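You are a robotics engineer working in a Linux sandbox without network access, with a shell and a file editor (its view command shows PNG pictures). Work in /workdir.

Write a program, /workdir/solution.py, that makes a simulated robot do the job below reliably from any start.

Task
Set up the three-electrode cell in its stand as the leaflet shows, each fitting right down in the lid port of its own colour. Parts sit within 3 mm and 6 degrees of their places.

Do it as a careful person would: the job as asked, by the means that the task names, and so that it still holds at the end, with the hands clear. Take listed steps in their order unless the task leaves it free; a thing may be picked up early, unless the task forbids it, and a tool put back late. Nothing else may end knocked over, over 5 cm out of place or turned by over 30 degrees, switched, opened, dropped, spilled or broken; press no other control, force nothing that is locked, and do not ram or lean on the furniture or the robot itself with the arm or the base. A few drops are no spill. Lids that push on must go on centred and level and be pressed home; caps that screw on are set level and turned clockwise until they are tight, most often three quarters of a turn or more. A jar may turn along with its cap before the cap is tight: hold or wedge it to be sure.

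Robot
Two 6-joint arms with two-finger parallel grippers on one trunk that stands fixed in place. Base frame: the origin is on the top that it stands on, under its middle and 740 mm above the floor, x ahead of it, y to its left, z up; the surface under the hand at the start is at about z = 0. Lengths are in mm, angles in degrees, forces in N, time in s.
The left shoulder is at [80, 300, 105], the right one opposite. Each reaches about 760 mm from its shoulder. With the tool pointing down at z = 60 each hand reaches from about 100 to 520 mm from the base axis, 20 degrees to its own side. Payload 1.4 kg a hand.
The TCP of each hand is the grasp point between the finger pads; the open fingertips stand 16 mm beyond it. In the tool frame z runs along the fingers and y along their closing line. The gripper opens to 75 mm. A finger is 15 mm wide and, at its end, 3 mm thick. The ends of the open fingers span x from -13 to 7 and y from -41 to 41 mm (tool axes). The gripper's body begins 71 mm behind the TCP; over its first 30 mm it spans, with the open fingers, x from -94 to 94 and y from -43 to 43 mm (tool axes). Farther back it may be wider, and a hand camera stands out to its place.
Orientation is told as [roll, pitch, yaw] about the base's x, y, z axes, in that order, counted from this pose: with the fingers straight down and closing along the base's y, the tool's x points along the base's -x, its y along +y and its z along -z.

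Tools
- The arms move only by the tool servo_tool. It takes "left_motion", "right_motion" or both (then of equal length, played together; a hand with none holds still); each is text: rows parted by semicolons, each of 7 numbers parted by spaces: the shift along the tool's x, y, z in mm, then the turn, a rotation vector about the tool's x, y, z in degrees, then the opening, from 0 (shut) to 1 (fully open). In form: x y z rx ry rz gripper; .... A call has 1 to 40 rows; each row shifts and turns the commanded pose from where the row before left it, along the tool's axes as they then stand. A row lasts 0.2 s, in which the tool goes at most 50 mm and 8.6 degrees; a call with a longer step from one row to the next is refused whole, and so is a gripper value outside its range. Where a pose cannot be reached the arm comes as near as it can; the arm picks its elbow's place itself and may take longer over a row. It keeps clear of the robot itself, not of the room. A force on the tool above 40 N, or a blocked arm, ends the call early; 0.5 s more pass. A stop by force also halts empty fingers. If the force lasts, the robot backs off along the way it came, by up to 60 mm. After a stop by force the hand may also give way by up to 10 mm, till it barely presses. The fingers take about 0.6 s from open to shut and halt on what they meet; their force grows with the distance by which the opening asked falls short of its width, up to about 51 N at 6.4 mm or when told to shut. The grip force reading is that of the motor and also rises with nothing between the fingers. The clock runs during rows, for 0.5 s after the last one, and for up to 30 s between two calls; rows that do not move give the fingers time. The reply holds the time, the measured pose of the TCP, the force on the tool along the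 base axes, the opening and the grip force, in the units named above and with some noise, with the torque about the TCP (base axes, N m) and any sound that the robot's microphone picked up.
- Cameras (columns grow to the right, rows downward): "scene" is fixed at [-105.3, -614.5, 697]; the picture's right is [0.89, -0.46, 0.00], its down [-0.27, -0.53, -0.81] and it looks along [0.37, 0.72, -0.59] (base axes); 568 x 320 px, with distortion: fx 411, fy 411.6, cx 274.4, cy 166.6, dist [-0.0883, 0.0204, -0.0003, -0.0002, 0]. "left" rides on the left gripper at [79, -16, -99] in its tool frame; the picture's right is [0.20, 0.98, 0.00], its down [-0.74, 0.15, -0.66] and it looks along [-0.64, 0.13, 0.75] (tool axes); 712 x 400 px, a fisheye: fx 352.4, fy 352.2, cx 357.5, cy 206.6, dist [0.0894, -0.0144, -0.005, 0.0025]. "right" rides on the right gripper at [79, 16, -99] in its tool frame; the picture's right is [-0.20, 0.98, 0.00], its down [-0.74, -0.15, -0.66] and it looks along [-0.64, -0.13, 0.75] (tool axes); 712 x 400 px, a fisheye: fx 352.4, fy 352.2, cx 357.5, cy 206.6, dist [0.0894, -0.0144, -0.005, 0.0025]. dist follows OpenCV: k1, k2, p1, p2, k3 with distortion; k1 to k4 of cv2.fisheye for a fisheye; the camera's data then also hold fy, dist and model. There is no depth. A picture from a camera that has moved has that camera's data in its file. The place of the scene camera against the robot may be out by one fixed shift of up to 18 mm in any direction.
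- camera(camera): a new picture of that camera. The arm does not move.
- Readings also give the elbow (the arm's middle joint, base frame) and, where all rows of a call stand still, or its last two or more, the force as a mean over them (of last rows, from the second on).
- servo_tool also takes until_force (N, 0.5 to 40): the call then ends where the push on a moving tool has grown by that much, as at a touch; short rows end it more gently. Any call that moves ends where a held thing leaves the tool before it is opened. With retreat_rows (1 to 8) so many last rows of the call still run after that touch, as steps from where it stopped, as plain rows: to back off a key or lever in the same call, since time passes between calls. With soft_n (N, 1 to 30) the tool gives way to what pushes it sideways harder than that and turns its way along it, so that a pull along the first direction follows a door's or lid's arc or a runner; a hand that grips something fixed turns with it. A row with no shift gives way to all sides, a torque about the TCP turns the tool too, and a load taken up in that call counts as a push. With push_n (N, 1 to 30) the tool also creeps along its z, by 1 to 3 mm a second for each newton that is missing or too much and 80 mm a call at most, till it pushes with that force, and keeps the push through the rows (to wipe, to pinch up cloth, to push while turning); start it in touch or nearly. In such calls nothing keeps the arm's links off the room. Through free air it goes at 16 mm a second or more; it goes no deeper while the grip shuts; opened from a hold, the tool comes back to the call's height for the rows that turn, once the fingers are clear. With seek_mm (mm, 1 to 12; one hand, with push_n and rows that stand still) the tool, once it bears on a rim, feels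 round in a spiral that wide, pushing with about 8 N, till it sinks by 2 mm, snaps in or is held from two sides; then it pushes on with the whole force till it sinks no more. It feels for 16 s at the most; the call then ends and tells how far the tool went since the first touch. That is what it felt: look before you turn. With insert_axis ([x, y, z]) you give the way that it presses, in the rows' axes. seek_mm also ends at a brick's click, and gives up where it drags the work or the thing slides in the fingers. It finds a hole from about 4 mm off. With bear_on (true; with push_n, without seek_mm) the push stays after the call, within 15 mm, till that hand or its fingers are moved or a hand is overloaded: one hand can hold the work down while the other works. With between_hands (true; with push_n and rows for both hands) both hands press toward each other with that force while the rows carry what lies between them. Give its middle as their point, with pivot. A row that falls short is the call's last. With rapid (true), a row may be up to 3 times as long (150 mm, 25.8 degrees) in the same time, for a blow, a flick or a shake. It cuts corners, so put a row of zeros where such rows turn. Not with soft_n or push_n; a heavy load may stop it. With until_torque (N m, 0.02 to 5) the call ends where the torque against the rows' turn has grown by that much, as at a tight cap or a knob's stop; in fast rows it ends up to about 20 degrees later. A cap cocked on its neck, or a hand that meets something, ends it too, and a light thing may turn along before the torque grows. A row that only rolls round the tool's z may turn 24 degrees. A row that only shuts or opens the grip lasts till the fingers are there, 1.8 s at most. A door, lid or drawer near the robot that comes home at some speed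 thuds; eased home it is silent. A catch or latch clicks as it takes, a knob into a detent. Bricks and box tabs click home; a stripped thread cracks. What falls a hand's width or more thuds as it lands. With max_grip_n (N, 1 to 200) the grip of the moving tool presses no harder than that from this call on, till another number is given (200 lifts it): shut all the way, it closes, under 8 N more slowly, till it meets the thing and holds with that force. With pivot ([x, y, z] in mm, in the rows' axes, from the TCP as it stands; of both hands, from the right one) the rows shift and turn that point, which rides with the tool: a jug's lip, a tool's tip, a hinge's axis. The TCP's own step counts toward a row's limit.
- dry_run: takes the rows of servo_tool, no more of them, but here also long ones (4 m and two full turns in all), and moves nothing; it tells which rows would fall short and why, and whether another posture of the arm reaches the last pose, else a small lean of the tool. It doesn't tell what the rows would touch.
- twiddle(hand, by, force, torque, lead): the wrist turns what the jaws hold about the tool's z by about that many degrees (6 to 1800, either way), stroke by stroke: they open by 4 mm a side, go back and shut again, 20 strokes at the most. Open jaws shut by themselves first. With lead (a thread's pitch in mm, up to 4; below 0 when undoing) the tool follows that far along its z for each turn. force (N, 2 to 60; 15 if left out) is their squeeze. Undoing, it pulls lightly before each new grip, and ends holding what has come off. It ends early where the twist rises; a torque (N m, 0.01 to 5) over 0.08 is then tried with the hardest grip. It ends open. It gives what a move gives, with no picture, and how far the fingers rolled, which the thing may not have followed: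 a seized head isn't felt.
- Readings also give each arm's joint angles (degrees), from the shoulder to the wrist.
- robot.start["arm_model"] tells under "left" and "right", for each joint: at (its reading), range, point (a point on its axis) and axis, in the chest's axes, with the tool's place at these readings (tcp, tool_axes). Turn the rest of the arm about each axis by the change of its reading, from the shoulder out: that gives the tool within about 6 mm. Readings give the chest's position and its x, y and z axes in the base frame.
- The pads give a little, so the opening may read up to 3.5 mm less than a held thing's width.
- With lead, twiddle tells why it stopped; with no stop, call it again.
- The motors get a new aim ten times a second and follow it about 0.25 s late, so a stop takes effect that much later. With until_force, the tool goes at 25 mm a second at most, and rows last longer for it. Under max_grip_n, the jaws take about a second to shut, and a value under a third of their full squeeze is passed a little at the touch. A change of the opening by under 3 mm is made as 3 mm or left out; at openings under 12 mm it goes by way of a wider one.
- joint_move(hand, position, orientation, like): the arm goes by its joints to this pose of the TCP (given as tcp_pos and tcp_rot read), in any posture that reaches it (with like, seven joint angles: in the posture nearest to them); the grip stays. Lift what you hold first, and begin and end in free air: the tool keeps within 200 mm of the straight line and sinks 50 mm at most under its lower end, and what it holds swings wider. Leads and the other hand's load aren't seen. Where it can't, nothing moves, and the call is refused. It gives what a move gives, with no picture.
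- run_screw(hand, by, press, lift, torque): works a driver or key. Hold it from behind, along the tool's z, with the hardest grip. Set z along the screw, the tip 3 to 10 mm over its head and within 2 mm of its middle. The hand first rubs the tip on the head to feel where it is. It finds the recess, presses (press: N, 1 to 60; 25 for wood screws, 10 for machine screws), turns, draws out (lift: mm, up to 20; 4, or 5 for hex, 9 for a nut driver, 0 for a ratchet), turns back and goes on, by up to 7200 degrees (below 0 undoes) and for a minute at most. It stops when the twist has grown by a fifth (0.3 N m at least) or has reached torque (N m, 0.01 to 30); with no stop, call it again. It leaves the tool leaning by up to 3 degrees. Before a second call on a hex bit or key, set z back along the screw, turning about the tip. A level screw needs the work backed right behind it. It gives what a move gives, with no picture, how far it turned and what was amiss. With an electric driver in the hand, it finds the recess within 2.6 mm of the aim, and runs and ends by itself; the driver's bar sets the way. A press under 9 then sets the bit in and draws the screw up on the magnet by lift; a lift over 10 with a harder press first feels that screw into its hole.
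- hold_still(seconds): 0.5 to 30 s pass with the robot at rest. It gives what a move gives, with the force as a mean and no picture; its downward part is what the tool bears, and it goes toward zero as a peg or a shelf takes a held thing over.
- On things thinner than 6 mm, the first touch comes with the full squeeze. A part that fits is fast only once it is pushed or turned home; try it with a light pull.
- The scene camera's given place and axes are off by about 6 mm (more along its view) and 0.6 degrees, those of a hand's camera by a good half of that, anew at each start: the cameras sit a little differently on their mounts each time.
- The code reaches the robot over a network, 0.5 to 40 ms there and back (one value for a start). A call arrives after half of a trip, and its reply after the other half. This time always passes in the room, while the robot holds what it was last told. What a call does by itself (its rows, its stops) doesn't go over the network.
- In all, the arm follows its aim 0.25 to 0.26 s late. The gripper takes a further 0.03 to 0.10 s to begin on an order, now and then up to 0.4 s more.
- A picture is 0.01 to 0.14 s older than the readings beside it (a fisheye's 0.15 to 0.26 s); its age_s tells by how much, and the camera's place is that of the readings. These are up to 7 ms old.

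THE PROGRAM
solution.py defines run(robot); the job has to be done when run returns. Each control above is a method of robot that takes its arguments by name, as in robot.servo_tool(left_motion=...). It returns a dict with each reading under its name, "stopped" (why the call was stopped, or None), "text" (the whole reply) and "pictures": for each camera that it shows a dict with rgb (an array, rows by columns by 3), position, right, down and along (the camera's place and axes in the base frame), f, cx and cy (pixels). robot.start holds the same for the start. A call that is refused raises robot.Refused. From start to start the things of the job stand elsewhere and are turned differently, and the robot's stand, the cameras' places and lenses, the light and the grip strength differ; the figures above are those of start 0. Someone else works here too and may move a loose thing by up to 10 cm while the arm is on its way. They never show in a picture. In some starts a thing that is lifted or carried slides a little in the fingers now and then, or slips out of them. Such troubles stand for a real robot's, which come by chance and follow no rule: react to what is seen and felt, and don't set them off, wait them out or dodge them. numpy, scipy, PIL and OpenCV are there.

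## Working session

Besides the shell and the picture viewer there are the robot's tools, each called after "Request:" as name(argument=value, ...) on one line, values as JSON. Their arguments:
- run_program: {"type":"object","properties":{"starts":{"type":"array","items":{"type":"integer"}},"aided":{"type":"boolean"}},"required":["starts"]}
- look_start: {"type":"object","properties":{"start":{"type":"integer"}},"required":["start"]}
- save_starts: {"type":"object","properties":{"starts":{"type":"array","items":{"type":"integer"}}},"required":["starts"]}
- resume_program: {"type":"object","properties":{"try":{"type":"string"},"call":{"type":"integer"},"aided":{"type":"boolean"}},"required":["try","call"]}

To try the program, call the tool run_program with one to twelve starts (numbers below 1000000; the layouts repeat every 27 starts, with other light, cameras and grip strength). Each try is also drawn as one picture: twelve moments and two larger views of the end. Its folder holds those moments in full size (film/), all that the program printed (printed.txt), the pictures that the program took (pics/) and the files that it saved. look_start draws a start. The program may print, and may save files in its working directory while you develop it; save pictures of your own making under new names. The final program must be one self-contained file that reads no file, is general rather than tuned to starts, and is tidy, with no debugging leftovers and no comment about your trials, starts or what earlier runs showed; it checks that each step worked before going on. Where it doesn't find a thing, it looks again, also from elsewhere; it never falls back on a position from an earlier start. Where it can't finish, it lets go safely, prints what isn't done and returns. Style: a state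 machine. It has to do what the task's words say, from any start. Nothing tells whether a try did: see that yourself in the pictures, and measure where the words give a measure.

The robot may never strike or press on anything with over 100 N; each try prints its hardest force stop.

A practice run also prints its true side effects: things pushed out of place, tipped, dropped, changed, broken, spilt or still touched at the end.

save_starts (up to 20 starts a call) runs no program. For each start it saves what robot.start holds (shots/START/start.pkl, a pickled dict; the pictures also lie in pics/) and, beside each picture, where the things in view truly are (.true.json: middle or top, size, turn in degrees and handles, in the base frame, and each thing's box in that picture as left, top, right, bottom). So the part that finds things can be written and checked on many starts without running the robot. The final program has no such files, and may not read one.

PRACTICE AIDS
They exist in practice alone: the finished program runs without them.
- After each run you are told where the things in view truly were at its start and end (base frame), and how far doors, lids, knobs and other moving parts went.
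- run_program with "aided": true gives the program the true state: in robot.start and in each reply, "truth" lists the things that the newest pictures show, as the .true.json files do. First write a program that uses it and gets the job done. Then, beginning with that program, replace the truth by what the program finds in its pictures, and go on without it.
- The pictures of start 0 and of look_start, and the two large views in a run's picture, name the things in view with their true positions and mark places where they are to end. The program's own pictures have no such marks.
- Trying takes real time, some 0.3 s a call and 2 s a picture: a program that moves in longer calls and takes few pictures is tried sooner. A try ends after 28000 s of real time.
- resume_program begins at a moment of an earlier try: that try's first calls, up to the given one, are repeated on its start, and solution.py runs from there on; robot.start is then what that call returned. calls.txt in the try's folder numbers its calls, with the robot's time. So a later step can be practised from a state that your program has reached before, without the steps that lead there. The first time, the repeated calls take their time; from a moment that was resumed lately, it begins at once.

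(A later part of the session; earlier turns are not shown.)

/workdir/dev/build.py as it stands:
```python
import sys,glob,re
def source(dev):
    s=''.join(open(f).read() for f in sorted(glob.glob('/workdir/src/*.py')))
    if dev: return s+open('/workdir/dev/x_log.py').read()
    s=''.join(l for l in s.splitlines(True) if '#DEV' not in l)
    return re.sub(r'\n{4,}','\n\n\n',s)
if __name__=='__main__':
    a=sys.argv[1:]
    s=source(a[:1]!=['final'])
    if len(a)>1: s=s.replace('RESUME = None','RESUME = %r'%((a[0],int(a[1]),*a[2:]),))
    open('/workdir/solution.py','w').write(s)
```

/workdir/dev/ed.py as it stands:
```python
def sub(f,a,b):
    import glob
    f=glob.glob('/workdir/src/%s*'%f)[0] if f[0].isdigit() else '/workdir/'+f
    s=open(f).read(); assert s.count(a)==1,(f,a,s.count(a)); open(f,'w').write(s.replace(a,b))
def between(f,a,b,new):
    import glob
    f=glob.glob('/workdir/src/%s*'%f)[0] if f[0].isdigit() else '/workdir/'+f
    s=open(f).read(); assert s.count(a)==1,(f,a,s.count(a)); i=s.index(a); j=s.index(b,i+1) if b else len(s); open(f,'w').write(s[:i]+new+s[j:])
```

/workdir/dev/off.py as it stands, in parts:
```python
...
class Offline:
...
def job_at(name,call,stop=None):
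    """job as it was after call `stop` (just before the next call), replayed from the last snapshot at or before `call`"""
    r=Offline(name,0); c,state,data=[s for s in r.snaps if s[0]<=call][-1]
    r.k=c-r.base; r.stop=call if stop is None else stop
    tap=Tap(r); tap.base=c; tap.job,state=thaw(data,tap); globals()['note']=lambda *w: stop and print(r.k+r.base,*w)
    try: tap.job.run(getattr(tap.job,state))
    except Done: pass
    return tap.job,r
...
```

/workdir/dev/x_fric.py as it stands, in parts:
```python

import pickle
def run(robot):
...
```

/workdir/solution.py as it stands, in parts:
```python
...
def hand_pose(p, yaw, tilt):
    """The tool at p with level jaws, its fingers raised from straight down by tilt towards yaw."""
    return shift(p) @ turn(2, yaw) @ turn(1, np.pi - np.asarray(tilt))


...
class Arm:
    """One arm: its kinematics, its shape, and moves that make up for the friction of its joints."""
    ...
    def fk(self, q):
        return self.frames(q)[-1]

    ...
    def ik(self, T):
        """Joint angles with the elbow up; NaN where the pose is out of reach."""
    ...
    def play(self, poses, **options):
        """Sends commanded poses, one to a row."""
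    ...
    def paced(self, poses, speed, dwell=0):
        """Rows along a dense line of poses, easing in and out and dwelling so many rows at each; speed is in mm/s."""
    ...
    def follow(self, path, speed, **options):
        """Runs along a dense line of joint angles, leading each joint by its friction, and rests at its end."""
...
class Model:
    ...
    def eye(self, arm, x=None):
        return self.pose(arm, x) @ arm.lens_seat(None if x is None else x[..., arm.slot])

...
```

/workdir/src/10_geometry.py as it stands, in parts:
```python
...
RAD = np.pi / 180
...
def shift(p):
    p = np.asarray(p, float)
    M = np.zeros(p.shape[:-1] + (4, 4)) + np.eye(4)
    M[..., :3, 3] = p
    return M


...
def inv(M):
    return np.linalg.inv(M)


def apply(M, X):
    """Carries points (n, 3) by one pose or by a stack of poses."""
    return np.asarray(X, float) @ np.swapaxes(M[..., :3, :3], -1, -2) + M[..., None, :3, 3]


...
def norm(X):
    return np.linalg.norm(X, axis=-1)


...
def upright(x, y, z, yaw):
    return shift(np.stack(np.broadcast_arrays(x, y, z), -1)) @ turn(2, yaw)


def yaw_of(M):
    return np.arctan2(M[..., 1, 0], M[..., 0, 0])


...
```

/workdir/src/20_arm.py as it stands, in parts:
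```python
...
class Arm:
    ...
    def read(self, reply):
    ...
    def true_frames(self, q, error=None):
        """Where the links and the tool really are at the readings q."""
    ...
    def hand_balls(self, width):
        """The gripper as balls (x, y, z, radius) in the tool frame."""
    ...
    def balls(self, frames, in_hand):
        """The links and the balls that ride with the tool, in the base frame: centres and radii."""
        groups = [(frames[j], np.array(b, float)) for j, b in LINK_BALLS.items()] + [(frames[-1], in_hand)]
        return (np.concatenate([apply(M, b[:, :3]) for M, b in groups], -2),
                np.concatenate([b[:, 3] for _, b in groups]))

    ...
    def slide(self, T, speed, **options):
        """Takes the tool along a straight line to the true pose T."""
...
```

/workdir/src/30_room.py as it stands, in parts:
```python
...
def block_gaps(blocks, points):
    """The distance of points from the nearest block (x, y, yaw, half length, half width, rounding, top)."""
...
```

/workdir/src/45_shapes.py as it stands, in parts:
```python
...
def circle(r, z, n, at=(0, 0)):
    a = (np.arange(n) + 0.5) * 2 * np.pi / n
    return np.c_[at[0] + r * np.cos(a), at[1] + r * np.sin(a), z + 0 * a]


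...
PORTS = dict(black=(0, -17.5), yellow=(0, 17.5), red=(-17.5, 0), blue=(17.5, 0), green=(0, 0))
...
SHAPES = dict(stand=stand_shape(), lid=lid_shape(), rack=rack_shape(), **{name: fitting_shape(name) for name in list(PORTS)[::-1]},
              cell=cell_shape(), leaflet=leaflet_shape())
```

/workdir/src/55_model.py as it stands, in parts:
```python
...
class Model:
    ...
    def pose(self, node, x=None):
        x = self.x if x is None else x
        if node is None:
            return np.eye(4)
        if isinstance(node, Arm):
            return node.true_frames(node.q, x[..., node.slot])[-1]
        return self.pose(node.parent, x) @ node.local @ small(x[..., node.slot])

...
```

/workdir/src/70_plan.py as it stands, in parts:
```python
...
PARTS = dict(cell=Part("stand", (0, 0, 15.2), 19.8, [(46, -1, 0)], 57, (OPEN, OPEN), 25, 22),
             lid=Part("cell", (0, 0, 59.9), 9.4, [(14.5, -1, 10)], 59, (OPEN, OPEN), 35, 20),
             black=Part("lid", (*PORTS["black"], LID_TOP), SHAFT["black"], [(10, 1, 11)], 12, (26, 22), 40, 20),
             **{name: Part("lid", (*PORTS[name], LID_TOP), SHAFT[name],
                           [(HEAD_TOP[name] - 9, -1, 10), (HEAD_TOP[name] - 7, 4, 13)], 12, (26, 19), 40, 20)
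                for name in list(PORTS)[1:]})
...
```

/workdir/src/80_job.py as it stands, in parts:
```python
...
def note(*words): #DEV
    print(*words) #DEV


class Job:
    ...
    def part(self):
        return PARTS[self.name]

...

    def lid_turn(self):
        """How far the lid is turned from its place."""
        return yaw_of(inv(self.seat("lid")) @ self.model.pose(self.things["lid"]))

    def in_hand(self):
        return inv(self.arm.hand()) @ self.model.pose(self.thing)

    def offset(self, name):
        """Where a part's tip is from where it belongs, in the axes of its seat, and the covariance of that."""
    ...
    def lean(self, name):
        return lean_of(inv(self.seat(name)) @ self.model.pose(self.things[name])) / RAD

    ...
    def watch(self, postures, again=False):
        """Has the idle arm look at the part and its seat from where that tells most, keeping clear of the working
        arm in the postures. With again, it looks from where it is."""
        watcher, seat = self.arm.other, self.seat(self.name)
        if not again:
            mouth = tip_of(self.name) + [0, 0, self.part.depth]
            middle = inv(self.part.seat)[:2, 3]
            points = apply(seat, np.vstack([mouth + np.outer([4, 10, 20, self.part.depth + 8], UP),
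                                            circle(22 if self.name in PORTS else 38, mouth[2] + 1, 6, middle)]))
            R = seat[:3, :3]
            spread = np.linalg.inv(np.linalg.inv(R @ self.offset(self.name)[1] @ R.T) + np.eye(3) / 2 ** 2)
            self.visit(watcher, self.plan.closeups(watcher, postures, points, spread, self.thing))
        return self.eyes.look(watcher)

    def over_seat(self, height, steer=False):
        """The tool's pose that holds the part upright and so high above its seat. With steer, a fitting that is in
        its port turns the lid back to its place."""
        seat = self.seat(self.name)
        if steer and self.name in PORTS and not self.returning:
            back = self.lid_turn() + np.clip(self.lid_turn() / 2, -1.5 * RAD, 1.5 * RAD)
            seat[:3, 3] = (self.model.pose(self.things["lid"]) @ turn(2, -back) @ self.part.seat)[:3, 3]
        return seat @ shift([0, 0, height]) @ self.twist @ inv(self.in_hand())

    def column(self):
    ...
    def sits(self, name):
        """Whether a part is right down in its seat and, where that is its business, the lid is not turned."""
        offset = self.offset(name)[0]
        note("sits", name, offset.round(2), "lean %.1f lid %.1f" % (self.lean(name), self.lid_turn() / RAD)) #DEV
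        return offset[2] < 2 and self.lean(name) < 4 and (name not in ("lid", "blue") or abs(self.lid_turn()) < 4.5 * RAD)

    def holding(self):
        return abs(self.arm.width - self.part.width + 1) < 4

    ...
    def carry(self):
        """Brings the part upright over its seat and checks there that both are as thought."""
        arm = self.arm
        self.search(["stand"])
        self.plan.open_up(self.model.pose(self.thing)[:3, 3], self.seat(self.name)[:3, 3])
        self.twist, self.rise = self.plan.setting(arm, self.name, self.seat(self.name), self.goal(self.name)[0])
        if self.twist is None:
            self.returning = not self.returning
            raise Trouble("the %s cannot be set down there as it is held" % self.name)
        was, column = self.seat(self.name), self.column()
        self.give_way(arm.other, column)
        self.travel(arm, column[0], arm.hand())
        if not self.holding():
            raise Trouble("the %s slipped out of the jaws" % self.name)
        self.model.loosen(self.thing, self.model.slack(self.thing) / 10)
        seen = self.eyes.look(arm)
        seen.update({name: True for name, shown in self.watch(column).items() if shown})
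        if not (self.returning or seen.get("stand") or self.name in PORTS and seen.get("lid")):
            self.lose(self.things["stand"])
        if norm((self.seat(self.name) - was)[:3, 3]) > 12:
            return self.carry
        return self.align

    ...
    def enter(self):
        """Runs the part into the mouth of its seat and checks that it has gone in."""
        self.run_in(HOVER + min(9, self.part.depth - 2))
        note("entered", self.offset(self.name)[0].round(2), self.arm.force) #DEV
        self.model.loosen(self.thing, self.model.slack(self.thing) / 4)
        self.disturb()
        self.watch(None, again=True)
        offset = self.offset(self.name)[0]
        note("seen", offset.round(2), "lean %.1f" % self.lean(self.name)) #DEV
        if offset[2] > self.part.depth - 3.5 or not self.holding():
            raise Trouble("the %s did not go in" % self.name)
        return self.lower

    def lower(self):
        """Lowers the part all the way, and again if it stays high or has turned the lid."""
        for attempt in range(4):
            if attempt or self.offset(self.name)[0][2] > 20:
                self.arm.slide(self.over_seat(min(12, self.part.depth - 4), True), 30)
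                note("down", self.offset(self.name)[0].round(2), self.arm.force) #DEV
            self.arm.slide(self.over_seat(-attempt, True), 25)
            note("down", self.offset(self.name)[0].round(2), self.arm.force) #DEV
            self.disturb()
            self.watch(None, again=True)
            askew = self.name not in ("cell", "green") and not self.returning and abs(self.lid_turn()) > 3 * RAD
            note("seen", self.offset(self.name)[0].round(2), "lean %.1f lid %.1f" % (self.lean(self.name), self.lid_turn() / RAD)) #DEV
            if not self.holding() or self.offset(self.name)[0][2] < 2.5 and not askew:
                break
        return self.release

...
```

View /tmp/m.png

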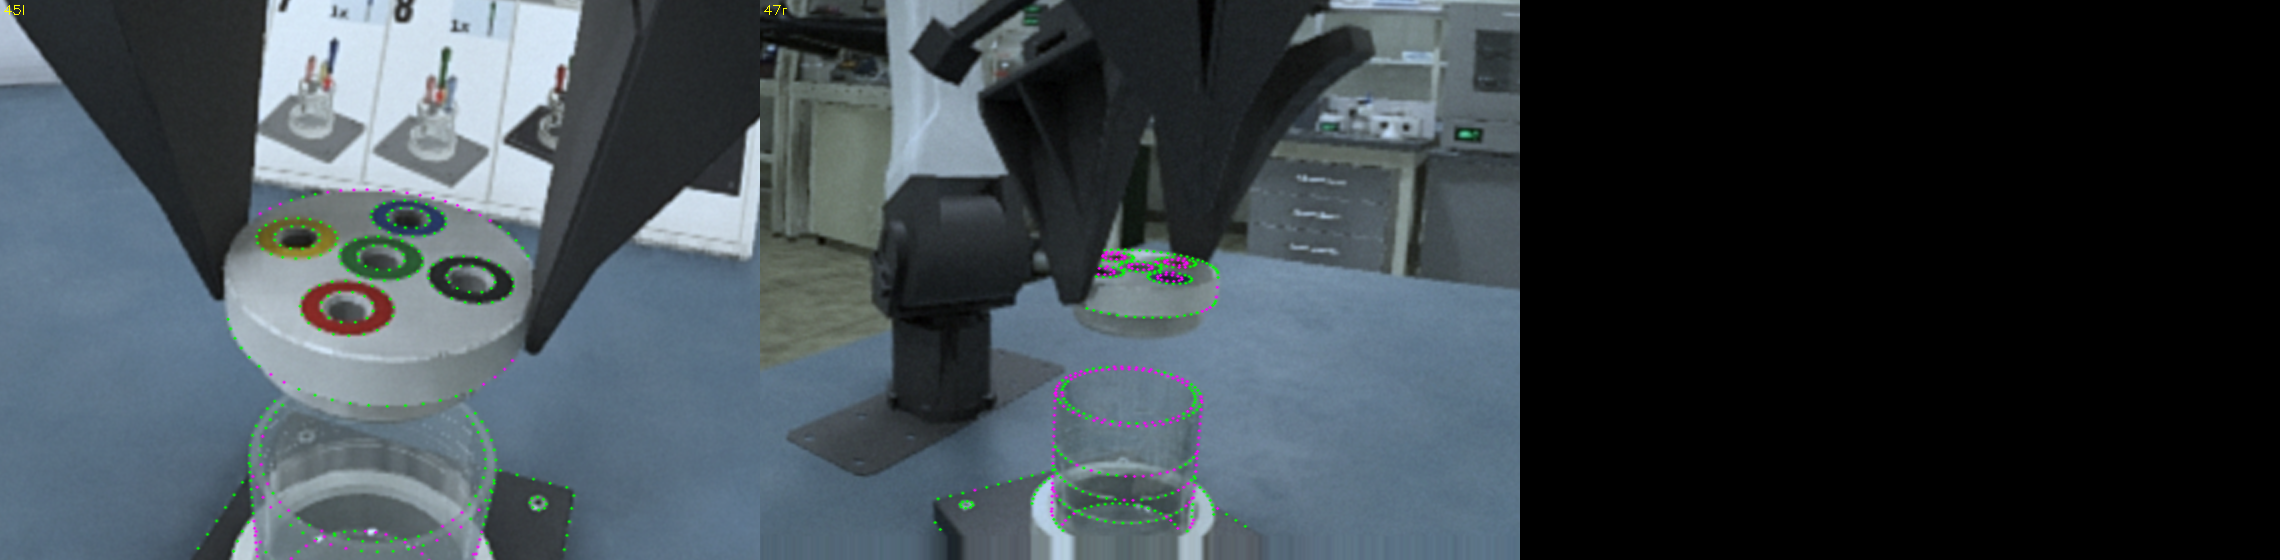

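```bash
cd /workdir/dev; cat > e1.py <<'E'
from ed import *
sub('80','''        if not (self.returning or seen.get("stand") or self.name in PORTS and seen.get("lid")):
''','''        if not (self.returning or seen.get("stand") or seen.get(self.part.parent)):
''')
sub('80','''                                            circle(22 if self.name in PORTS else 38, mouth[2] + 1, 6, middle)]))
''','''                                            circle(22 if self.name in PORTS else 38, mouth[2] + 1, 6, middle)]))
            if self.name == "lid" and not self.returning:
                points = np.vstack([points, apply(self.seat("cell"), circle(45, 10, 4))])
''')
between('80','    def lid_turn(self):','    def in_hand','''    def lid_astray(self):
        """How far the lid is shifted (x, y) and turned from its place over the stand, and that place."""
        place = self.model.pose(self.things["stand"]) @ PARTS["cell"].seat @ self.places["lid"][1]
        M = inv(place) @ self.model.pose(self.things["lid"])
        return M[:2, 3], yaw_of(M), place

''')
between('80','        """The tool\'s pose that holds the part upright','        return seat @ shift([0, 0, height])','''        """The tool's pose that holds the part upright and so high above its seat. With steer, a fitting that is in
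        its port takes the lid back to its place, going a little beyond for the play between them."""
        seat = self.seat(self.name)
        if steer and self.name in PORTS and not self.returning:
            moved, turned, place = self.lid_astray()
            place = place @ upright(*np.clip(-moved / 3, -0.4, 0.4), 0, np.clip(-turned / 2, -1.5 * RAD, 1.5 * RAD))
            seat[:2, 3] = (place @ self.part.seat)[:2, 3]
''')
sub('80','''        note("sits", name, offset.round(2), "lean %.1f lid %.1f" % (self.lean(name), self.lid_turn() / RAD)) #DEV
        return offset[2] < 2 and self.lean(name) < 4 and (name not in ("lid", "blue") or abs(self.lid_turn()) < 4.5 * RAD)
''','''        note("sits", name, offset.round(2), "lean %.1f lid %.1f" % (self.lean(name), self.lid_astray()[1] / RAD), self.lid_astray()[0].round(1)) #DEV
        return offset[2] < 2 and self.lean(name) < 4 and (name not in ("lid", "blue") or abs(self.lid_astray()[1]) < 4.5 * RAD)
''')
sub('80','''            askew = self.name not in ("cell", "green") and not self.returning and abs(self.lid_turn()) > 3 * RAD
            note("seen", self.offset(self.name)[0].round(2), "lean %.1f lid %.1f" % (self.lean(self.name), self.lid_turn() / RAD)) #DEV
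            if not self.holding() or self.offset(self.name)[0][2] < 2.5 and not askew:
''','''            moved, turned, _ = self.lid_astray()
            astray = norm(moved) > 1.4 if self.name == "green" else self.name != "cell" and abs(turned) > 2.6 * RAD
            note("seen", self.offset(self.name)[0].round(2), "lean %.1f lid %.1f" % (self.lean(self.name), turned / RAD), moved.round(1)) #DEV
            if self.offset(self.name)[0][2] < 2.5 and (self.returning or not astray):
''')
sub('80','"""Lowers the part all the way, and again if it stays high or has turned the lid."""','"""Lowers the part all the way, and again if it stays high or has left the lid out of place."""')
sub('80','''            self.arm.slide(self.over_seat(-attempt, True), 25)
''','''            self.arm.slide(self.over_seat(-min(attempt, 2), True), 25)
''')
sub('80','HOVER + min(9, self.part.depth - 2)','HOVER + 7.4')
sub('80','self.part.depth - 3.5 or','self.part.depth - 3 or')
E
python3 e1.py; cd ..; grep -n "lid_turn" src/*.py; python3 dev/build.py
```

```text
(no output)
```

Request:
run_program(starts=[1001,1006,1010,1012,1019,1023])

```text
start 1001: the program ran to its end; ended at 540 s after 222 calls; force stops 0; side effects: none; picture: runs/018_start1001/film.png
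truly, at the start (base frame, mm): cell stand middle [230.0, 159.0, 18.0], turned 130.0 degrees; glass cell middle [234.0, 329.0, 35.0], turned -68.0 degrees; cell lid middle [366.0, 405.0, 10.0], turned -14.0 degrees; port stopper middle [143.0, -88.0, 77.0], turned -71.0 degrees; gas tube middle [169.0, -164.0, 66.0], turned -71.0 degrees; counter electrode middle [117.0, -13.0, 73.0], turned -71.0 degrees; reference electrode middle [156.0, -126.0, 80.0], turned -71.0 degrees; working electrode middle [130.0, -51.0, 87.0], turned -71.0 degrees; cap middle [610.0, -310.0, 129.0], turned -80.0 degrees; lab bottle middle [610.0, -310.0, 68.0], turned -80.0 degrees; leaflet middle [560.0, 115.0, 133.0], turned -96.0 degrees; conical flask middle [610.0, -430.0, 73.0], turned -90.0 degrees; electrode holder middle [143.0, -88.0, 39.0], turned -71.0 degrees; box of nitrile gloves middle [610.0, 650.0, 33.0], turned -86.0 degrees
truly, at the end (base frame, mm): cell stand middle [230.0, 159.0, 18.0], turned 130.0 degrees; glass cell middle [231.0, 159.0, 50.0], turned -141.0 degrees; cell lid middle [231.0, 160.0, 85.0], turned 131.0 degrees; port stopper middle [244.0, 172.0, 94.0], turned -41.0 degrees; gas tube middle [218.0, 149.0, 83.0], turned -50.0 degrees; counter electrode middle [242.0, 147.0, 90.0], turned -8.0 degrees; reference electrode middle [219.0, 173.0, 97.0], turned -28.0 degrees; working electrode middle [231.0, 160.0, 104.0], turned -40.0 degrees; electrode holder middle [143.0, -88.0, 39.0], turned -71.0 degrees; cap middle [610.0, -310.0, 129.0], turned -80.0 degrees; conical flask middle [610.0, -430.0, 73.0], turned -90.0 degrees; lab bottle middle [610.0, -310.0, 68.0], turned -80.0 degrees; leaflet middle [560.0, 115.0, 133.0], turned -96.0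 degrees
The cell is set up.
todo [] calls 222 pics 78 real 822 cpu 100 {'ser': 571, 'cam': 136}

start 1006: the program ran to its end; ended at 191 s after 75 calls; force stops 0; side effects: none; picture: runs/018_start1006/film.png
truly, at the start (base frame, mm): cell stand middle [248.0, -237.0, 18.0], turned 152.0 degrees; glass cell middle [204.0, -101.0, 35.0], turned -117.0 degrees; cell lid middle [490.0, -58.0, 10.0], turned 36.0 degrees; port stopper middle [263.0, -487.0, 77.0], turned -122.0 degrees; gas tube middle [220.0, -555.0, 66.0], turned -122.0 degrees; counter electrode middle [306.0, -420.0, 73.0], turned -122.0 degrees; reference electrode middle [241.0, -521.0, 80.0], turned -122.0 degrees; working electrode middle [284.0, -454.0, 87.0], turned -122.0 degrees; electrode holder middle [263.0, -487.0, 39.0], turned -122.0 degrees; box of nitrile gloves middle [660.0, 200.0, 33.0], turned -86.0 degrees; leaflet middle [558.0, -369.0, 133.0], turned -84.0 degrees
truly, at the end (base frame, mm): cell stand middle [248.0, -237.0, 18.0], turned 152.0 degrees; glass cell middle [249.0, -237.0, 50.0], turned -160.0 degrees; cell lid middle [567.0, -26.0, 10.0], turned 36.0 degrees; port stopper middle [263.0, -487.0, 77.0], turned -122.0 degrees; gas tube middle [220.0, -555.0, 66.0], turned -122.0 degrees; counter electrode middle [306.0, -420.0, 73.0], turned -122.0 degrees; reference electrode middle [241.0, -521.0, 80.0], turned -122.0 degrees; working electrode middle [284.0, -454.0, 87.0], turned -122.0 degrees; electrode holder middle [263.0, -487.0, 39.0], turned -122.0 degrees; leaflet middle [559.0, -371.0, 133.0], turned -84.0 degrees
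Setback: no hand can carry the lid to its place.
Setback: no hand can carry the lid to its place.
Setback: no hand can carry the lid to its place.
Setback: no hand can carry the lid to its place.
Setback: no hand can carry the lid to its place.
Setback: no hand can carry the lid to its place.
Setback: no hand can carry the lid to its place.
Setback: no hand can carry the lid to its place.
Setback: no hand can carry the lid to its place.
Setback: no hand can carry the lid to its place.
Setback: no hand can carry the lid to its place.
Setback: no hand can carry the lid to its place.
Not done: lid, black, yellow, red, blue, green.
todo ['lid', 'black', 'yellow', 'red', 'blue', 'green'] calls 75 pics 21 real 244 cpu 36 {'ser': 158, 'cam': 41}

start 1010: the program ran to its end; ended at 657 s after 280 calls; force stops 0; side effects: none; picture: runs/018_start1010/film.png
truly, at the start (base frame, mm): cell stand middle [371.0, -222.0, 18.0], turned 97.0 degrees; glass cell middle [224.0, -214.0, 35.0], turned -133.0 degrees; cell lid middle [197.0, -14.0, 10.0], turned -136.0 degrees; port stopper middle [263.0, -505.0, 77.0], turned -100.0 degrees; gas tube middle [249.0, -585.0, 66.0], turned -103.0 degrees; counter electrode middle [277.0, -427.0, 73.0], turned -101.0 degrees; reference electrode middle [257.0, -545.0, 80.0], turned -100.0 degrees; working electrode middle [271.0, -466.0, 87.0], turned -101.0 degrees; electrode holder middle [264.0, -506.0, 39.0], turned -100.0 degrees; box of nitrile gloves middle [660.0, 200.0, 33.0], turned -86.0 degrees
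truly, at the end (base frame, mm): cell stand middle [371.0, -222.0, 18.0], turned 97.0 degrees; glass cell middle [371.0, -223.0, 50.0], turned -57.0 degrees; cell lid middle [371.0, -223.0, 85.0], turned 97.0 degrees; port stopper middle [388.0, -221.0, 94.0], turned 18.0 degrees; gas tube middle [354.0, -225.0, 83.0], turned 18.0 degrees; counter electrode middle [373.0, -241.0, 90.0], turned -55.0 degrees; reference electrode middle [369.0, -206.0, 97.0], turned -41.0 degrees; working electrode middle [371.0, -223.0, 104.0], turned -36.0 degrees; electrode holder middle [264.0, -506.0, 39.0], turned -100.0 degrees; leaflet middle [613.0, -222.0, 133.0], turned -98.0 degrees
Setback: the black did not go in.
Setback: the red did not go in.
The cell is set up.
todo [] calls 280 pics 99 real 979 cpu 113 {'ser': 698, 'cam': 158}

start 1012: the program ran to its end; ended at 1025 s after 474 calls; force stops 0; side effects: none; picture: runs/018_start1012/film.png
truly, at the start (base frame, mm): cell stand middle [134.0, 118.0, 18.0], turned 85.0 degrees; glass cell middle [261.0, 232.0, 35.0], turned 68.0 degrees; cell lid middle [353.0, 397.0, 10.0], turned -122.0 degrees; port stopper middle [257.0, -119.0, 77.0], turned -111.0 degrees; gas tube middle [229.0, -194.0, 66.0], turned -111.0 degrees; counter electrode middle [286.0, -45.0, 73.0], turned -111.0 degrees; reference electrode middle [243.0, -157.0, 80.0], turned -111.0 degrees; working electrode middle [272.0, -82.0, 87.0], turned -111.0 degrees; electrode holder middle [257.0, -119.0, 39.0], turned -111.0 degrees; leaflet middle [580.0, 96.0, 133.0], turned -108.0 degrees; lab bottle middle [660.0, -360.0, 68.0], turned -80.0 degrees; conical flask middle [660.0, -480.0, 73.0], turned -90.0 degrees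; box of nitrile gloves middle [660.0, 600.0, 33.0], turned -86.0 degrees
truly, at the end (base frame, mm): cell stand middle [134.0, 118.0, 18.0], turned 85.0 degrees; glass cell middle [134.0, 118.0, 50.0], turned 0.0 degrees; cell lid middle [134.0, 118.0, 85.0], turned 85.0 degrees; port stopper middle [151.0, 116.0, 94.0], turned -94.0 degrees; gas tube middle [116.0, 119.0, 83.0], turned -85.0 degrees; counter electrode middle [132.0, 100.0, 90.0], turned -91.0 degrees; reference electrode middle [136.0, 135.0, 97.0], turned -67.0 degrees; working electrode middle [134.0, 117.0, 104.0], turned -76.0 degrees; electrode holder middle [257.0, -119.0, 39.0], turned -111.0 degrees; cap middle [660.0, -360.0, 129.0], turned -80.0 degrees; leaflet middle [580.0, 96.0, 133.0], turned -108.0 degrees
Setback: the lid did not go in.
Setback: the lid did not go in.
Setback: the lid did not go in.
Setback: the black did not go in.
Setback: the black did not go in.
Setback: the yellow did not go in.
Setback: the red did not go in.
Setback: the stand is not where it was.
Setback: the blue did not go in.
Setback: the blue did not go in.
Setback: the blue did not go in.
Setback: the green did not go in.
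Setback: the green did not go in.
The cell is set up.
todo [] calls 474 pics 162 real 1582 cpu 148 {'ser': 1150, 'cam': 271}

start 1019: the program ran to its end; ended at 634 s after 250 calls; force stops 0; side effects: none; picture: runs/018_start1019/film.png
truly, at the start (base frame, mm): cell stand middle [256.0, 186.0, 18.0], turned -44.0 degrees; glass cell middle [346.0, 370.0, 35.0], turned -42.0 degrees; cell lid middle [201.0, 390.0, 10.0], turned 143.0 degrees; port stopper middle [276.0, -178.0, 77.0], turned -54.0 degrees; gas tube middle [323.0, -243.0, 66.0], turned -54.0 degrees; counter electrode middle [230.0, -113.0, 73.0], turned -54.0 degrees; reference electrode middle [300.0, -211.0, 80.0], turned -54.0 degrees; working electrode middle [253.0, -146.0, 87.0], turned -54.0 degrees; leaflet middle [565.0, 210.0, 133.0], turned -94.0 degrees; electrode holder middle [276.0, -178.0, 39.0], turned -54.0 degrees; cap middle [660.0, -360.0, 129.0], turned -80.0 degrees; lab bottle middle [660.0, -360.0, 68.0], turned -80.0 degrees; conical flask middle [660.0, -480.0, 73.0], turned -90.0 degrees; box of nitrile gloves middle [660.0, 600.0, 33.0], turned -86.0 degrees
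truly, at the end (base frame, mm): cell stand middle [256.0, 186.0, 18.0], turned -44.0 degrees; glass cell middle [256.0, 186.0, 50.0], turned -84.0 degrees; cell lid middle [255.0, 186.0, 85.0], turned -44.0 degrees; port stopper middle [243.0, 174.0, 94.0], turned -107.0 degrees; gas tube middle [267.0, 199.0, 83.0], turned -36.0 degrees; counter electrode middle [243.0, 198.0, 90.0], turned -17.0 degrees; reference electrode middle [268.0, 175.0, 97.0], turned -12.0 degrees; working electrode middle [255.0, 186.0, 104.0], turned -31.0 degrees; electrode holder middle [276.0, -178.0, 39.0], turned -54.0 degrees; leaflet middle [565.0, 210.0, 133.0], turned -94.0 degrees; cap middle [660.0, -360.0, 129.0], turned -80.0 degrees; lab bottle middle [660.0, -360.0, 68.0], turned -80.0 degrees
The cell is set up.
todo [] calls 250 pics 87 real 938 cpu 119 {'ser': 651, 'cam': 151}

start 1023: the program ran to its end; ended at 574 s after 242 calls; force stops 0; side effects: none; picture: runs/018_start1023/film.png
truly, at the start (base frame, mm): cell stand middle [282.0, -346.0, 18.0], turned -1.0 degrees; glass cell middle [301.0, -160.0, 35.0], turned -149.0 degrees; cell lid middle [207.0, -38.0, 10.0], turned -40.0 degrees; gas tube middle [210.0, -645.0, 66.0], turned -117.0 degrees; counter electrode middle [284.0, -503.0, 73.0], turned -117.0 degrees; reference electrode middle [229.0, -609.0, 80.0], turned -117.0 degrees; working electrode middle [265.0, -538.0, 87.0], turned -117.0 degrees; leaflet middle [535.0, -224.0, 133.0], turned -91.0 degrees; box of nitrile gloves middle [660.0, 200.0, 33.0], turned -86.0 degrees; electrode holder middle [247.0, -574.0, 39.0], turned -117.0 degrees
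truly, at the end (base frame, mm): cell stand middle [282.0, -346.0, 18.0], turned -1.0 degrees; glass cell middle [282.0, -346.0, 50.0], turned 165.0 degrees; cell lid middle [281.0, -346.0, 85.0], turned -1.0 degrees; port stopper middle [281.0, -364.0, 94.0], turned -9.0 degrees; gas tube middle [282.0, -329.0, 83.0], turned -105.0 degrees; counter electrode middle [264.0, -346.0, 90.0], turned -26.0 degrees; reference electrode middle [299.0, -347.0, 97.0], turned -66.0 degrees; working electrode middle [282.0, -347.0, 104.0], turned -74.0 degrees; electrode holder middle [247.0, -574.0, 39.0], turned -117.0 degrees; leaflet middle [535.0, -224.0, 133.0], turned -91.0 degrees
The cell is set up.
todo [] calls 242 pics 85 real 817 cpu 101 {'ser': 561, 'cam': 142}
```

```bash
cd /workdir/runs; head -80 018_start1006/notes.txt | cut -c1-150 | awk '$1<62'; cat 018_start1006/printed.txt | head -3
```

```text
0 -- survey None
4    look l sta+ cel+ lea+
6    look r sta+ cel+
8    look l 
10    look r gre+ blu+ red+ bla+ yel+ rac+
12    look r 
14    look r sta+ gre+ blu+ red+ bla+ yel+ rac+
16    look l 
19    look r gre+ blu+ bla+ yel+ rac+
21    look r sta+ lid+ cel+
21 -- choose None
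21 right tilt 20 rise 62
21 -- approach cell
23    look r lid+ cel+
25    look r sta+ cel+
25 -- grasp cell
26 grip miss [ 0.2 -0.9 -0. ]
27 width 56.4 21.0
27 -- lift cell
28 -- carry cell
30    look r sta+ lid+ gre+ red+ rac+ cel+
32    look l sta+ gre+ red+ bla+ rac+ cel+
32 -- align cell
34    look l sta+ gre+ red+ bla+ rac+ cel+
35    look r sta+ gre+ red+ rac+ cel+
35 offset [ 2.38  2.13 25.26] [0.14 0.1  0.11] lean 0.8
37    stroke [ 0.32 -0.   23.51] lean 0.2
38    look l sta+ gre+ red+ bla+ rac+ cel+
38 offset [ 0.33  0.12 23.66] [0.32 0.17 0.15] lean 0.2
38 -- enter cell
40 entered [-0.71  0.57 12.29] [ 1.2  1.2 -0.8]
41    look l sta+ gre+ red+ rac+ cel+
41 seen [-0.08  0.48 11.62] lean 0.9
41 -- lower cell
42 down [ 0.11 -0.76  0.92] [-2.  -0.5 -0.4]
43    look l sta+ gre+ red+ rac+ cel+
43 seen [ 0.06 -0.33  1.23] lean 0.3 lid -115.9 [-130.3 -271.6]
43 -- release cell
45 -- check cell
46    look r sta+ gre+ red+ rac+ cel+
47    look l sta+ gre+ red+ bla+ rac+ cel+
47 sits cell [-0.15 -0.32  0.6 ] lean 0.6 lid -115.9 [-130.3 -271.6]
47 -- choose cell
47 label 8.900064117923279
47 right tilt 20 rise 44
47 -- approach lid
49    look r lid+
49 -- choose lid
49 label 8.900064117923279
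49 Setback: no hand can carry the lid to its place.
49 -- recover lid
51 -- choose lid
51 label 8.900064117923279
51 Setback: no hand can carry the lid to its place.
51 -- recover lid
53 -- choose lid
53 label 8.900064117923279
53 Setback: no hand can carry the lid to its place.
53 -- recover lid
55 -- choose lid
55 label 8.900064117923279
55 Setback: no hand can carry the lid to its place.
55 -- recover lid
57 -- choose lid
57 label 8.900064117923279
57 Setback: no hand can carry the lid to its place.
57 -- recover lid
59 -- choose lid
59 label 8.900064117923279
59 Setback: no hand can carry the lid to its place.
59 -- recover lid
61 -- choose lid
61 label 8.900064117923279
61 Setback: no hand can carry the lid to its place.
61 -- recover lid
Setback: no hand can carry the lid to its place.
Setback: no hand can carry the lid to its place.
Setback: no hand can carry the lid to its place.
```

View /workdir/runs/018_start1006/film.png

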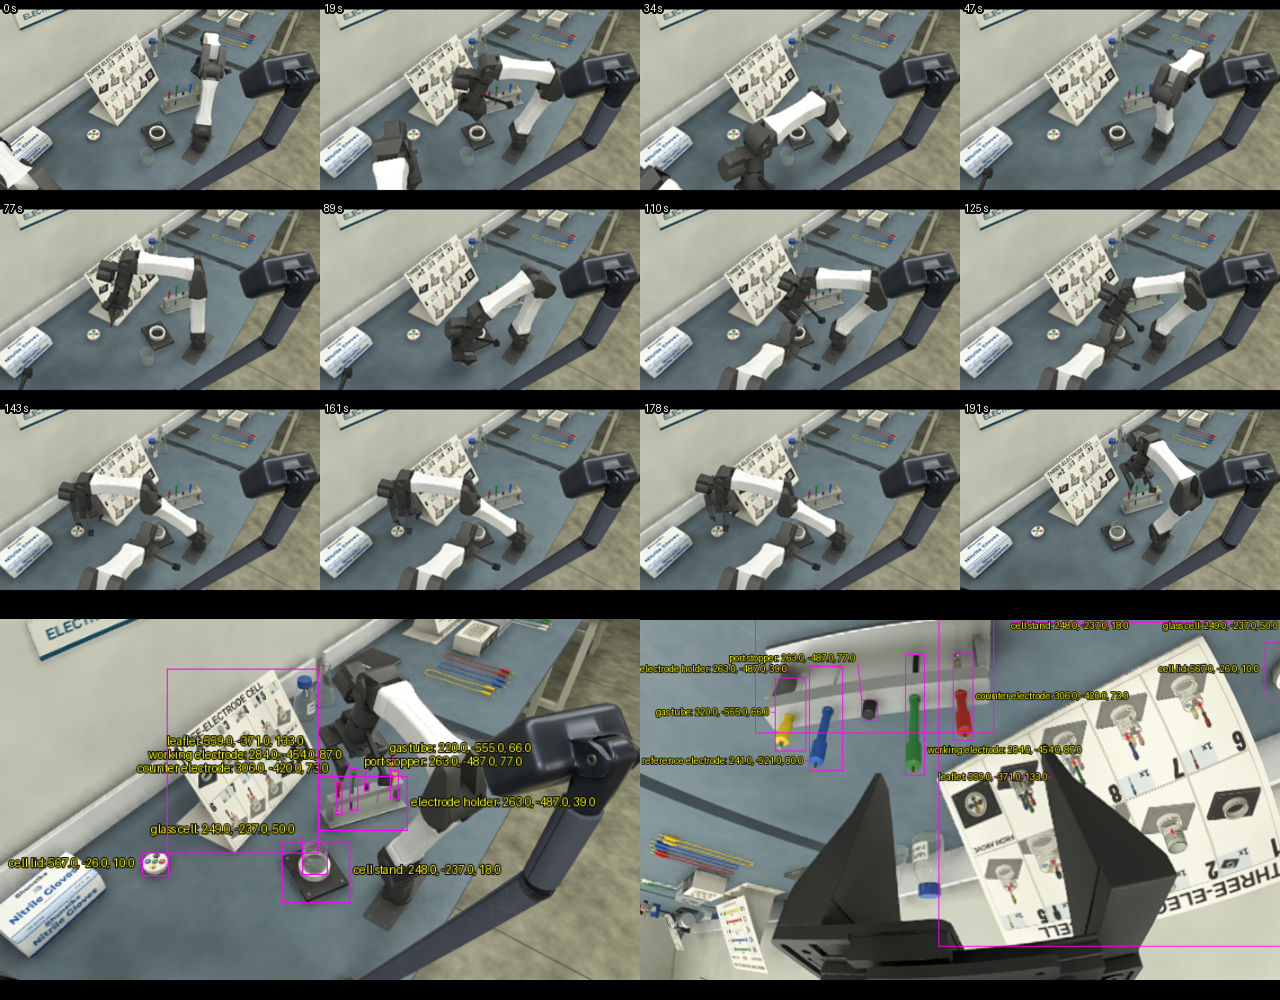

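```bash
cd /workdir/dev; cat > t9.py <<'E'
from off import *
j,r=job_at('018_start1006',47)
L=j.model.pose(j.things['leaflet']); print(L[:3,3],yaw_of(L)/RAD, apply(L,[(0,96,0)]))
T=upright(558,-369,0,-84*RAD)@shift([0,-96,0]); print(T[:3,3])
r=Offline('018_start1006',0)
blocks=[]
for y,a,b,rr,top in SHAPES['leaflet'].blocks:
    x,y,z=apply(T,[(0,y,top)])[0]; blocks.append((x,y,yaw_of(T),a,b,rr,z))
a=j.arms[1]; prev=None
for k,(n,kw,rep) in enumerate(r.log):
    a.read(rep)
    if n=='servo_tool' and 'right_motion' in kw:
        q=np.linspace(prev if prev is not None else a.q,a.q,20); c,rad=a.balls(a.true_frames(q),a.hand_balls(a.width)); g=(block_gaps(blocks,c)-rad)
        print(k+1,rep['time'],a.tcp[:3,3].round(),g.min().round(),g[-1].min().round(),a.force); prev=a.q
    if k>50: break
E
python3 t9.py | tail -28; grep -v "truth\|look\|^[0-9]* --" ../runs/018_start1012/notes.txt | cut -c1-110 | awk '$1>40 && $1<215'
```

```text
-- approach lid
[ 416. -464.    0.] -86.0 [[ 511.77 -457.3     0.  ]]
[ 462.53 -379.03    0.  ]
2 9.6 [ 152. -476.  214.] 341.0 341.0 [ 1.   1.3 -0.6]
41 seen [ 0.48 -0.72  0.06] lean 0.3 lid 153.4 [ 298.7 -190.6]
45 sits cell [-0.15 -0.18  0.64] lean 0.3 lid 153.3 [ 298.5 -191.1]
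47 label 7.584303660932342
47 left tilt 20 rise 44
52 grip miss [0.5 0.7 0.5]
53 width 58.2 35.6
61 offset [-2.44 -1.1  15.96] [0.13 0.11 0.13] lean 0.2
63    stroke [-0.13  0.19 12.4 ] lean 0.5
64 offset [-0.02  0.17 12.46] [0.32 0.14 0.28] lean 0.5
66 entered [3.22 1.74 9.36] [-1.   1.8  4.5]
67 seen [2.95 2.16 9.69] lean 0.5
67 Setback: the lid did not go in.
75 offset [ 1.1  -1.76 12.47] [0.17 0.13 0.16] lean 0.5
77    stroke [-0.54 -0.74 11.97] lean 0.4
79    stroke [-0.87 -0.35 12.02] lean 0.3
81    stroke [-0.66 -0.01 12.83] lean 0.1
82 offset [-0.49 -0.4  13.09] [0.35 0.16 0.29] lean 0.1
84 entered [2.37 1.25 9.31] [0.1 2.1 5.6]
85 seen [2.49 1.24 9.39] lean 0.7
85 Setback: the lid did not go in.
93 offset [-0.75  0.28 11.67] [0.22 0.18 0.22] lean 0.7
95    stroke [-0.37 -0.23 10.69] lean 0.6
96 offset [-0.54 -0.35 10.64] [0.33 0.18 0.26] lean 0.5
98 entered [2.76 1.33 9.42] [0.7 1.7 6.9]
99 seen [3.11 0.39 9.65] lean 0.7
99 Setback: the lid did not go in.
107 offset [-0.54 -0.03 12.54] [0.14 0.11 0.12] lean 0.5
109    stroke [ 0.19  0.63 10.55] lean 0.2
110 offset [ 0.03  0.15 10.57] [0.37 0.14 0.26] lean 0.2
112 entered [ 0.93 -0.54  3.1 ] [ 0.8 -0.5 -0.3]
113 seen [ 0.29 -0.8   2.86] lean 0.2
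114 down [-0.52 -0.16 -0.6 ] [ 1.3  0.8 -1.2]
115 seen [-0.79 -0.57 -0.6 ] lean 0.1 lid -0.2 [-0.8 -1. ]
119 sits lid [-0.27 -0.36 -0.98] lean 0.3 lid -0.3 [-0.5 -1. ]
119 right tilt 20 rise 63
124 grip miss [1.  0.8 2.8]
126 grip miss [0.9 1.7 0.9]
128 grip miss [-0.2  1.6 -0.6]
130 grip miss [-0.3 -0.8 -1.1]
131 width 11.0 35.6
139 offset [-2.3  -2.45 26.44] [0.45 0.14 0.46] lean 0.1
141    stroke [-0.28  0.49 17.07] lean 0.7
142 offset [-0.26  0.5  17.09] [0.65 0.47 0.62] lean 0.7
144 entered [-2.14  0.59 16.58] [ 0.  -5.1  0.3]
145 seen [-2.12  0.61 16.6 ] lean 0.3
145 Setback: the black did not go in.
153 offset [ 0.66 -0.07 18.97] [0.13 0.11 0.17] lean 0.2
155    stroke [ 0.32 -0.7  14.05] lean 0.9
157    stroke [ 0.02  0.38 14.43] lean 0.9
158 offset [ 0.02  0.4  14.44] [0.43 0.41 0.4 ] lean 0.9
160 entered [-2.34  0.17 17.16] [0.1 1.1 2.4]
161 seen [-1.87 -0.   16.09] lean 0.7
161 Setback: the black did not go in.
169 offset [ 1.71  0.64 16.31] [0.19 0.09 0.13] lean 1.0
171    stroke [-0.46 -0.22 17.02] lean 0.4
172 offset [-0.62 -1.53 16.75] [0.56 0.14 0.22] lean 0.4
174    stroke [-0.61 -1.01 18.55] lean 0.2
176    stroke [ 0.21 -1.74 19.96] lean 0.0
178    stroke [-0.59  0.93 19.41] lean 0.2
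179 offset [-0.69  1.27 19.45] [0.64 0.15 0.26] lean 0.3
181    stroke [-0.28  0.   20.68] lean 0.3
182 offset [-0.26  0.29 20.88] [0.73 0.16 0.27] lean 0.3
184 entered [ 0.46 -0.16  8.94] [0.3 4.7 3.5]
185 seen [ 0.86 -0.24  8.87] lean 1.1
186 down [0.43 0.63 0.18] [1.5 2.7 1.5]
187 seen [0.71 0.7  0.2 ] lean 0.5 lid -0.4 [-1.  -0.5]
191 sits black [ 0.39  0.42 -1.79] lean 0.8 lid -0.6 [-1.1 -0.4]
191 right tilt 28 rise 88
196 grip miss [ 1.1 -0.1  2.4]
198 grip miss [1.5 1.3 1.2]
200 grip miss [ 1.6 -1.3  0.8]
202 grip miss [0.7 1.2 1.5]
204 grip miss [ 0.8 -0.   0.6]
205 width 11.2 36.2
213 offset [-1.05  0.61 67.59] [0.14 0.13 0.17] lean 0.4Traceback (most recent call last):
  File "/workdir/dev/t9.py", line 11, in <module>
    a.read(rep)
    ~~~~~~^^^^^
  File "/workdir/src/20_arm.py", line 57, in read
    self.tcp = shift(reply[self.side + "_tcp_pos"])
                     ~~~~~^^^^^^^^^^^^^^^^^^^^^^^^
KeyError: 'right_tcp_pos'
```

```bash
cd /workdir; cat dev/x_fric.py; cat > dev/x_lag.py <<'E'

import pickle
def run(robot):
    L,R=Arm(robot,'left'),Arm(robot,'right'); L.other,R.other=R,L
    out=[]
    for a in (L,):
        q0=a.ik(hand_pose(a.base+[270,0,215],0,25*RAD))
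        a.follow(np.linspace(a.q,q0,20),150)
        for j in range(6):
            for v in (20,-20,36,-36):
                n=3 if abs(v)>30 else 4
                e=np.eye(6)[j]*RAD*v*0.2
                if j<3: e=e*0.8
                s=q0-n*e/2
                a.play(a.paced(a.fk(s)[None],150)); 
                a.play(a.fk(s+np.arange(1,n+1)[:,None]*e)); q1=a.q.copy()
                a.read(robot.hold_still(seconds=0.5)); q2=a.q.copy()
                a.read(robot.hold_still(seconds=1)); q3=a.q.copy()
                print(j,'v %.0f'%(e[j]/RAD/.2),'rest err %.2f'%((q3-s-n*e)[j]/RAD),'resid %.3f %.3f'%((q3-q1)[j]/RAD,(q3-q2)[j]/RAD), ((q3-q1)/RAD).round(2))
E
cat src/10*.py src/20*.py dev/x_lag.py > solution.py; sed -i 's/^import pickle/import pickle; np.set_printoptions(suppress=True)/' solution.py
```

```text
import pickle
def run(robot):
    a=Arm(robot,'left'); log=[]
    q0=a.ik(hand_pose(a.base+[300,0,215],0,35*RAD)); a.follow(np.linspace(a.q,q0,20),150)
    q0=a.ik(hand_pose(a.base+[240,-100,215],-0.3,35*RAD)); a.follow(np.linspace(a.q,q0,20),150)
    def cmd(cs,tag):
        a.play(a.fk(np.array(cs))); log.append((tag,cs[-1].copy(),len(cs),a.reply['time'],a.q.copy(),a.reply['left_joint angles'],a.force,a.reply['left_wrist_torque']))
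    S=np.array([1,1,0,0,0,0.]); W=np.eye(6)[5]*3*RAD
    for k in list(range(0,20))+list(range(20,-1,-1)):
        cmd([q0+S*k*0.12*RAD+W*(-1)**k]*2,'wiggle')
    S=np.array([1,1,1,-1,1,1.])
    for n in (1,3,6,12):
        for k in range(12):
            g=q0+RNG.normal(0,0.2,6)*RAD; b=g-S*3*RAD
            cmd([b]*3+list(np.linspace(b,g,n+1)[1:])+[g]*3,n)
    for k in range(12):
        g=q0+RNG.normal(0,0.2,6)*RAD; b=g-S*3*RAD
        cmd([b]*3+[g-(g-b)*0.6**i for i in range(1,9)]+[g]*2,'exp')
    for k in range(12):
        g=q0+RNG.normal(0,0.2,6)*RAD; b=g-S*3*RAD
        cmd([b]*3+[g]*4+[g-S*0.6*RAD],'back')
    pickle.dump((q0,log),open('log.pkl','wb'))
```

Request:
run_program(starts=[1012], aided=true)

```text
start 1012: the program ran to its end; ended at 115 s after 97 calls; force stops 0; side effects: none; picture: runs/019_start1012/film.png
truly, at the start (base frame, mm): cell stand middle [134.0, 118.0, 18.0], turned 85.0 degrees; glass cell middle [261.0, 232.0, 35.0], turned 68.0 degrees; cell lid middle [353.0, 397.0, 10.0], turned -122.0 degrees; port stopper middle [257.0, -119.0, 77.0], turned -111.0 degrees; gas tube middle [229.0, -194.0, 66.0], turned -111.0 degrees; counter electrode middle [286.0, -45.0, 73.0], turned -111.0 degrees; reference electrode middle [243.0, -157.0, 80.0], turned -111.0 degrees; working electrode middle [272.0, -82.0, 87.0], turned -111.0 degrees; electrode holder middle [257.0, -119.0, 39.0], turned -111.0 degrees; leaflet middle [580.0, 96.0, 133.0], turned -108.0 degrees; lab bottle middle [660.0, -360.0, 68.0], turned -80.0 degrees; conical flask middle [660.0, -480.0, 73.0], turned -90.0 degrees; box of nitrile gloves middle [660.0, 600.0, 33.0], turned -86.0 degrees
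truly, at the end (base frame, mm): cell stand middle [134.0, 118.0, 18.0], turned 85.0 degrees; glass cell middle [261.0, 232.0, 35.0], turned 68.0 degrees; cell lid middle [353.0, 397.0, 10.0], turned -122.0 degrees; port stopper middle [257.0, -119.0, 77.0], turned -111.0 degrees; gas tube middle [229.0, -194.0, 66.0], turned -111.0 degrees; counter electrode middle [286.0, -45.0, 73.0], turned -111.0 degrees; reference electrode middle [243.0, -157.0, 80.0], turned -111.0 degrees; working electrode middle [272.0, -82.0, 87.0], turned -111.0 degrees; electrode holder middle [257.0, -119.0, 39.0], turned -111.0 degrees; lab bottle middle [660.0, -360.0, 68.0], turned -80.0 degrees; conical flask middle [660.0, -480.0, 73.0], turned -90.0 degrees; leaflet middle [580.0, 96.0, 133.0], turned -108.0 degrees
0 v 16 rest err -0.80 resid 0.031 0.000 [ 0.03 -0.    0.   -0.   -0.01 -0.24]
0 v -16 rest err 0.10 resid -0.035 -0.024 [-0.03  0.01 -0.03  0.02  0.03  0.06]
0 v 29 rest err -0.02 resid 0.058 0.000 [ 0.06  0.02 -0.07  0.04 -0.02 -0.04]
0 v -29 rest err 0.44 resid -0.009 0.000 [-0.01 -0.01  0.    0.   -0.06  0.08]
1 v 16 rest err -0.61 resid 0.068 0.048 [ 0.12  0.07 -0.49  0.32  0.11  0.02]
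1 v -16 rest err 0.15 resid -0.113 -0.020 [ 0.06 -0.11  0.06 -0.05  0.03  0.05]
1 v 29 rest err -0.05 resid 0.047 0.026 [-0.04  0.05 -0.07  0.02 -0.01 -0.04]
1 v -29 rest err -0.14 resid 0.052 -0.011 [0.03 0.05 0.11 0.03 0.02 0.02]
2 v 16 rest err -0.01 resid 0.089 0.044 [ 0.   -0.05  0.09 -0.04  0.    0.  ]
2 v -16 rest err 1.02 resid -0.082 -0.049 [ 0.    0.04 -0.08  0.04  0.    0.  ]
2 v 29 rest err -0.58 resid 0.056 -0.015 [0.02 0.03 0.06 0.01 0.01 0.02]
2 v -29 rest err 0.80 resid -0.100 -0.050 [-0.    0.02 -0.1  -0.02  0.   -0.  ]
3 v 20 rest err -0.74 resid 0.737 -0.018 [-0.02  0.04  0.02  0.74  0.06  0.17]
3 v -20 rest err 1.19 resid -0.595 0.018 [-0.02  0.05 -0.06 -0.59 -0.01 -0.02]
3 v 36 rest err -0.24 resid 0.674 0.000 [-0.03 -0.06  0.08  0.67 -0.01 -0.02]
3 v -36 rest err 0.62 resid -1.335 0.000 [ 0.02 -0.04  0.08 -1.34 -0.03  0.1 ]
4 v 20 rest err -0.78 resid 0.884 0.130 [ 0.19  0.01 -0.03  0.03  0.88  0.18]
4 v -20 rest err 0.59 resid -1.131 0.000 [-0.17 -0.04  0.07 -0.02 -1.13 -0.07]
4 v 36 rest err -0.93 resid 1.282 -0.000 [-0.04 -0.07  0.07 -0.    1.28 -0.04]
4 v -36 rest err 0.79 resid -0.672 0.000 [-0.04 -0.07  0.09 -0.02 -0.67  0.06]
5 v 20 rest err -0.50 resid 0.781 0.022 [ 0.06 -0.01 -0.   -0.01  0.17  0.78]
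5 v -20 rest err 0.49 resid -0.821 0.000 [-0.01 -0.08  0.1  -0.06 -0.09 -0.82]
5 v 36 rest err -0.80 resid 1.381 -0.000 [ 0.02 -0.05  0.16 -0.14 -0.05  1.38]
5 v -36 rest err 0.69 resid -1.315 0.000 [ 0.05  0.   -0.01 -0.01  0.09 -1.31]
```

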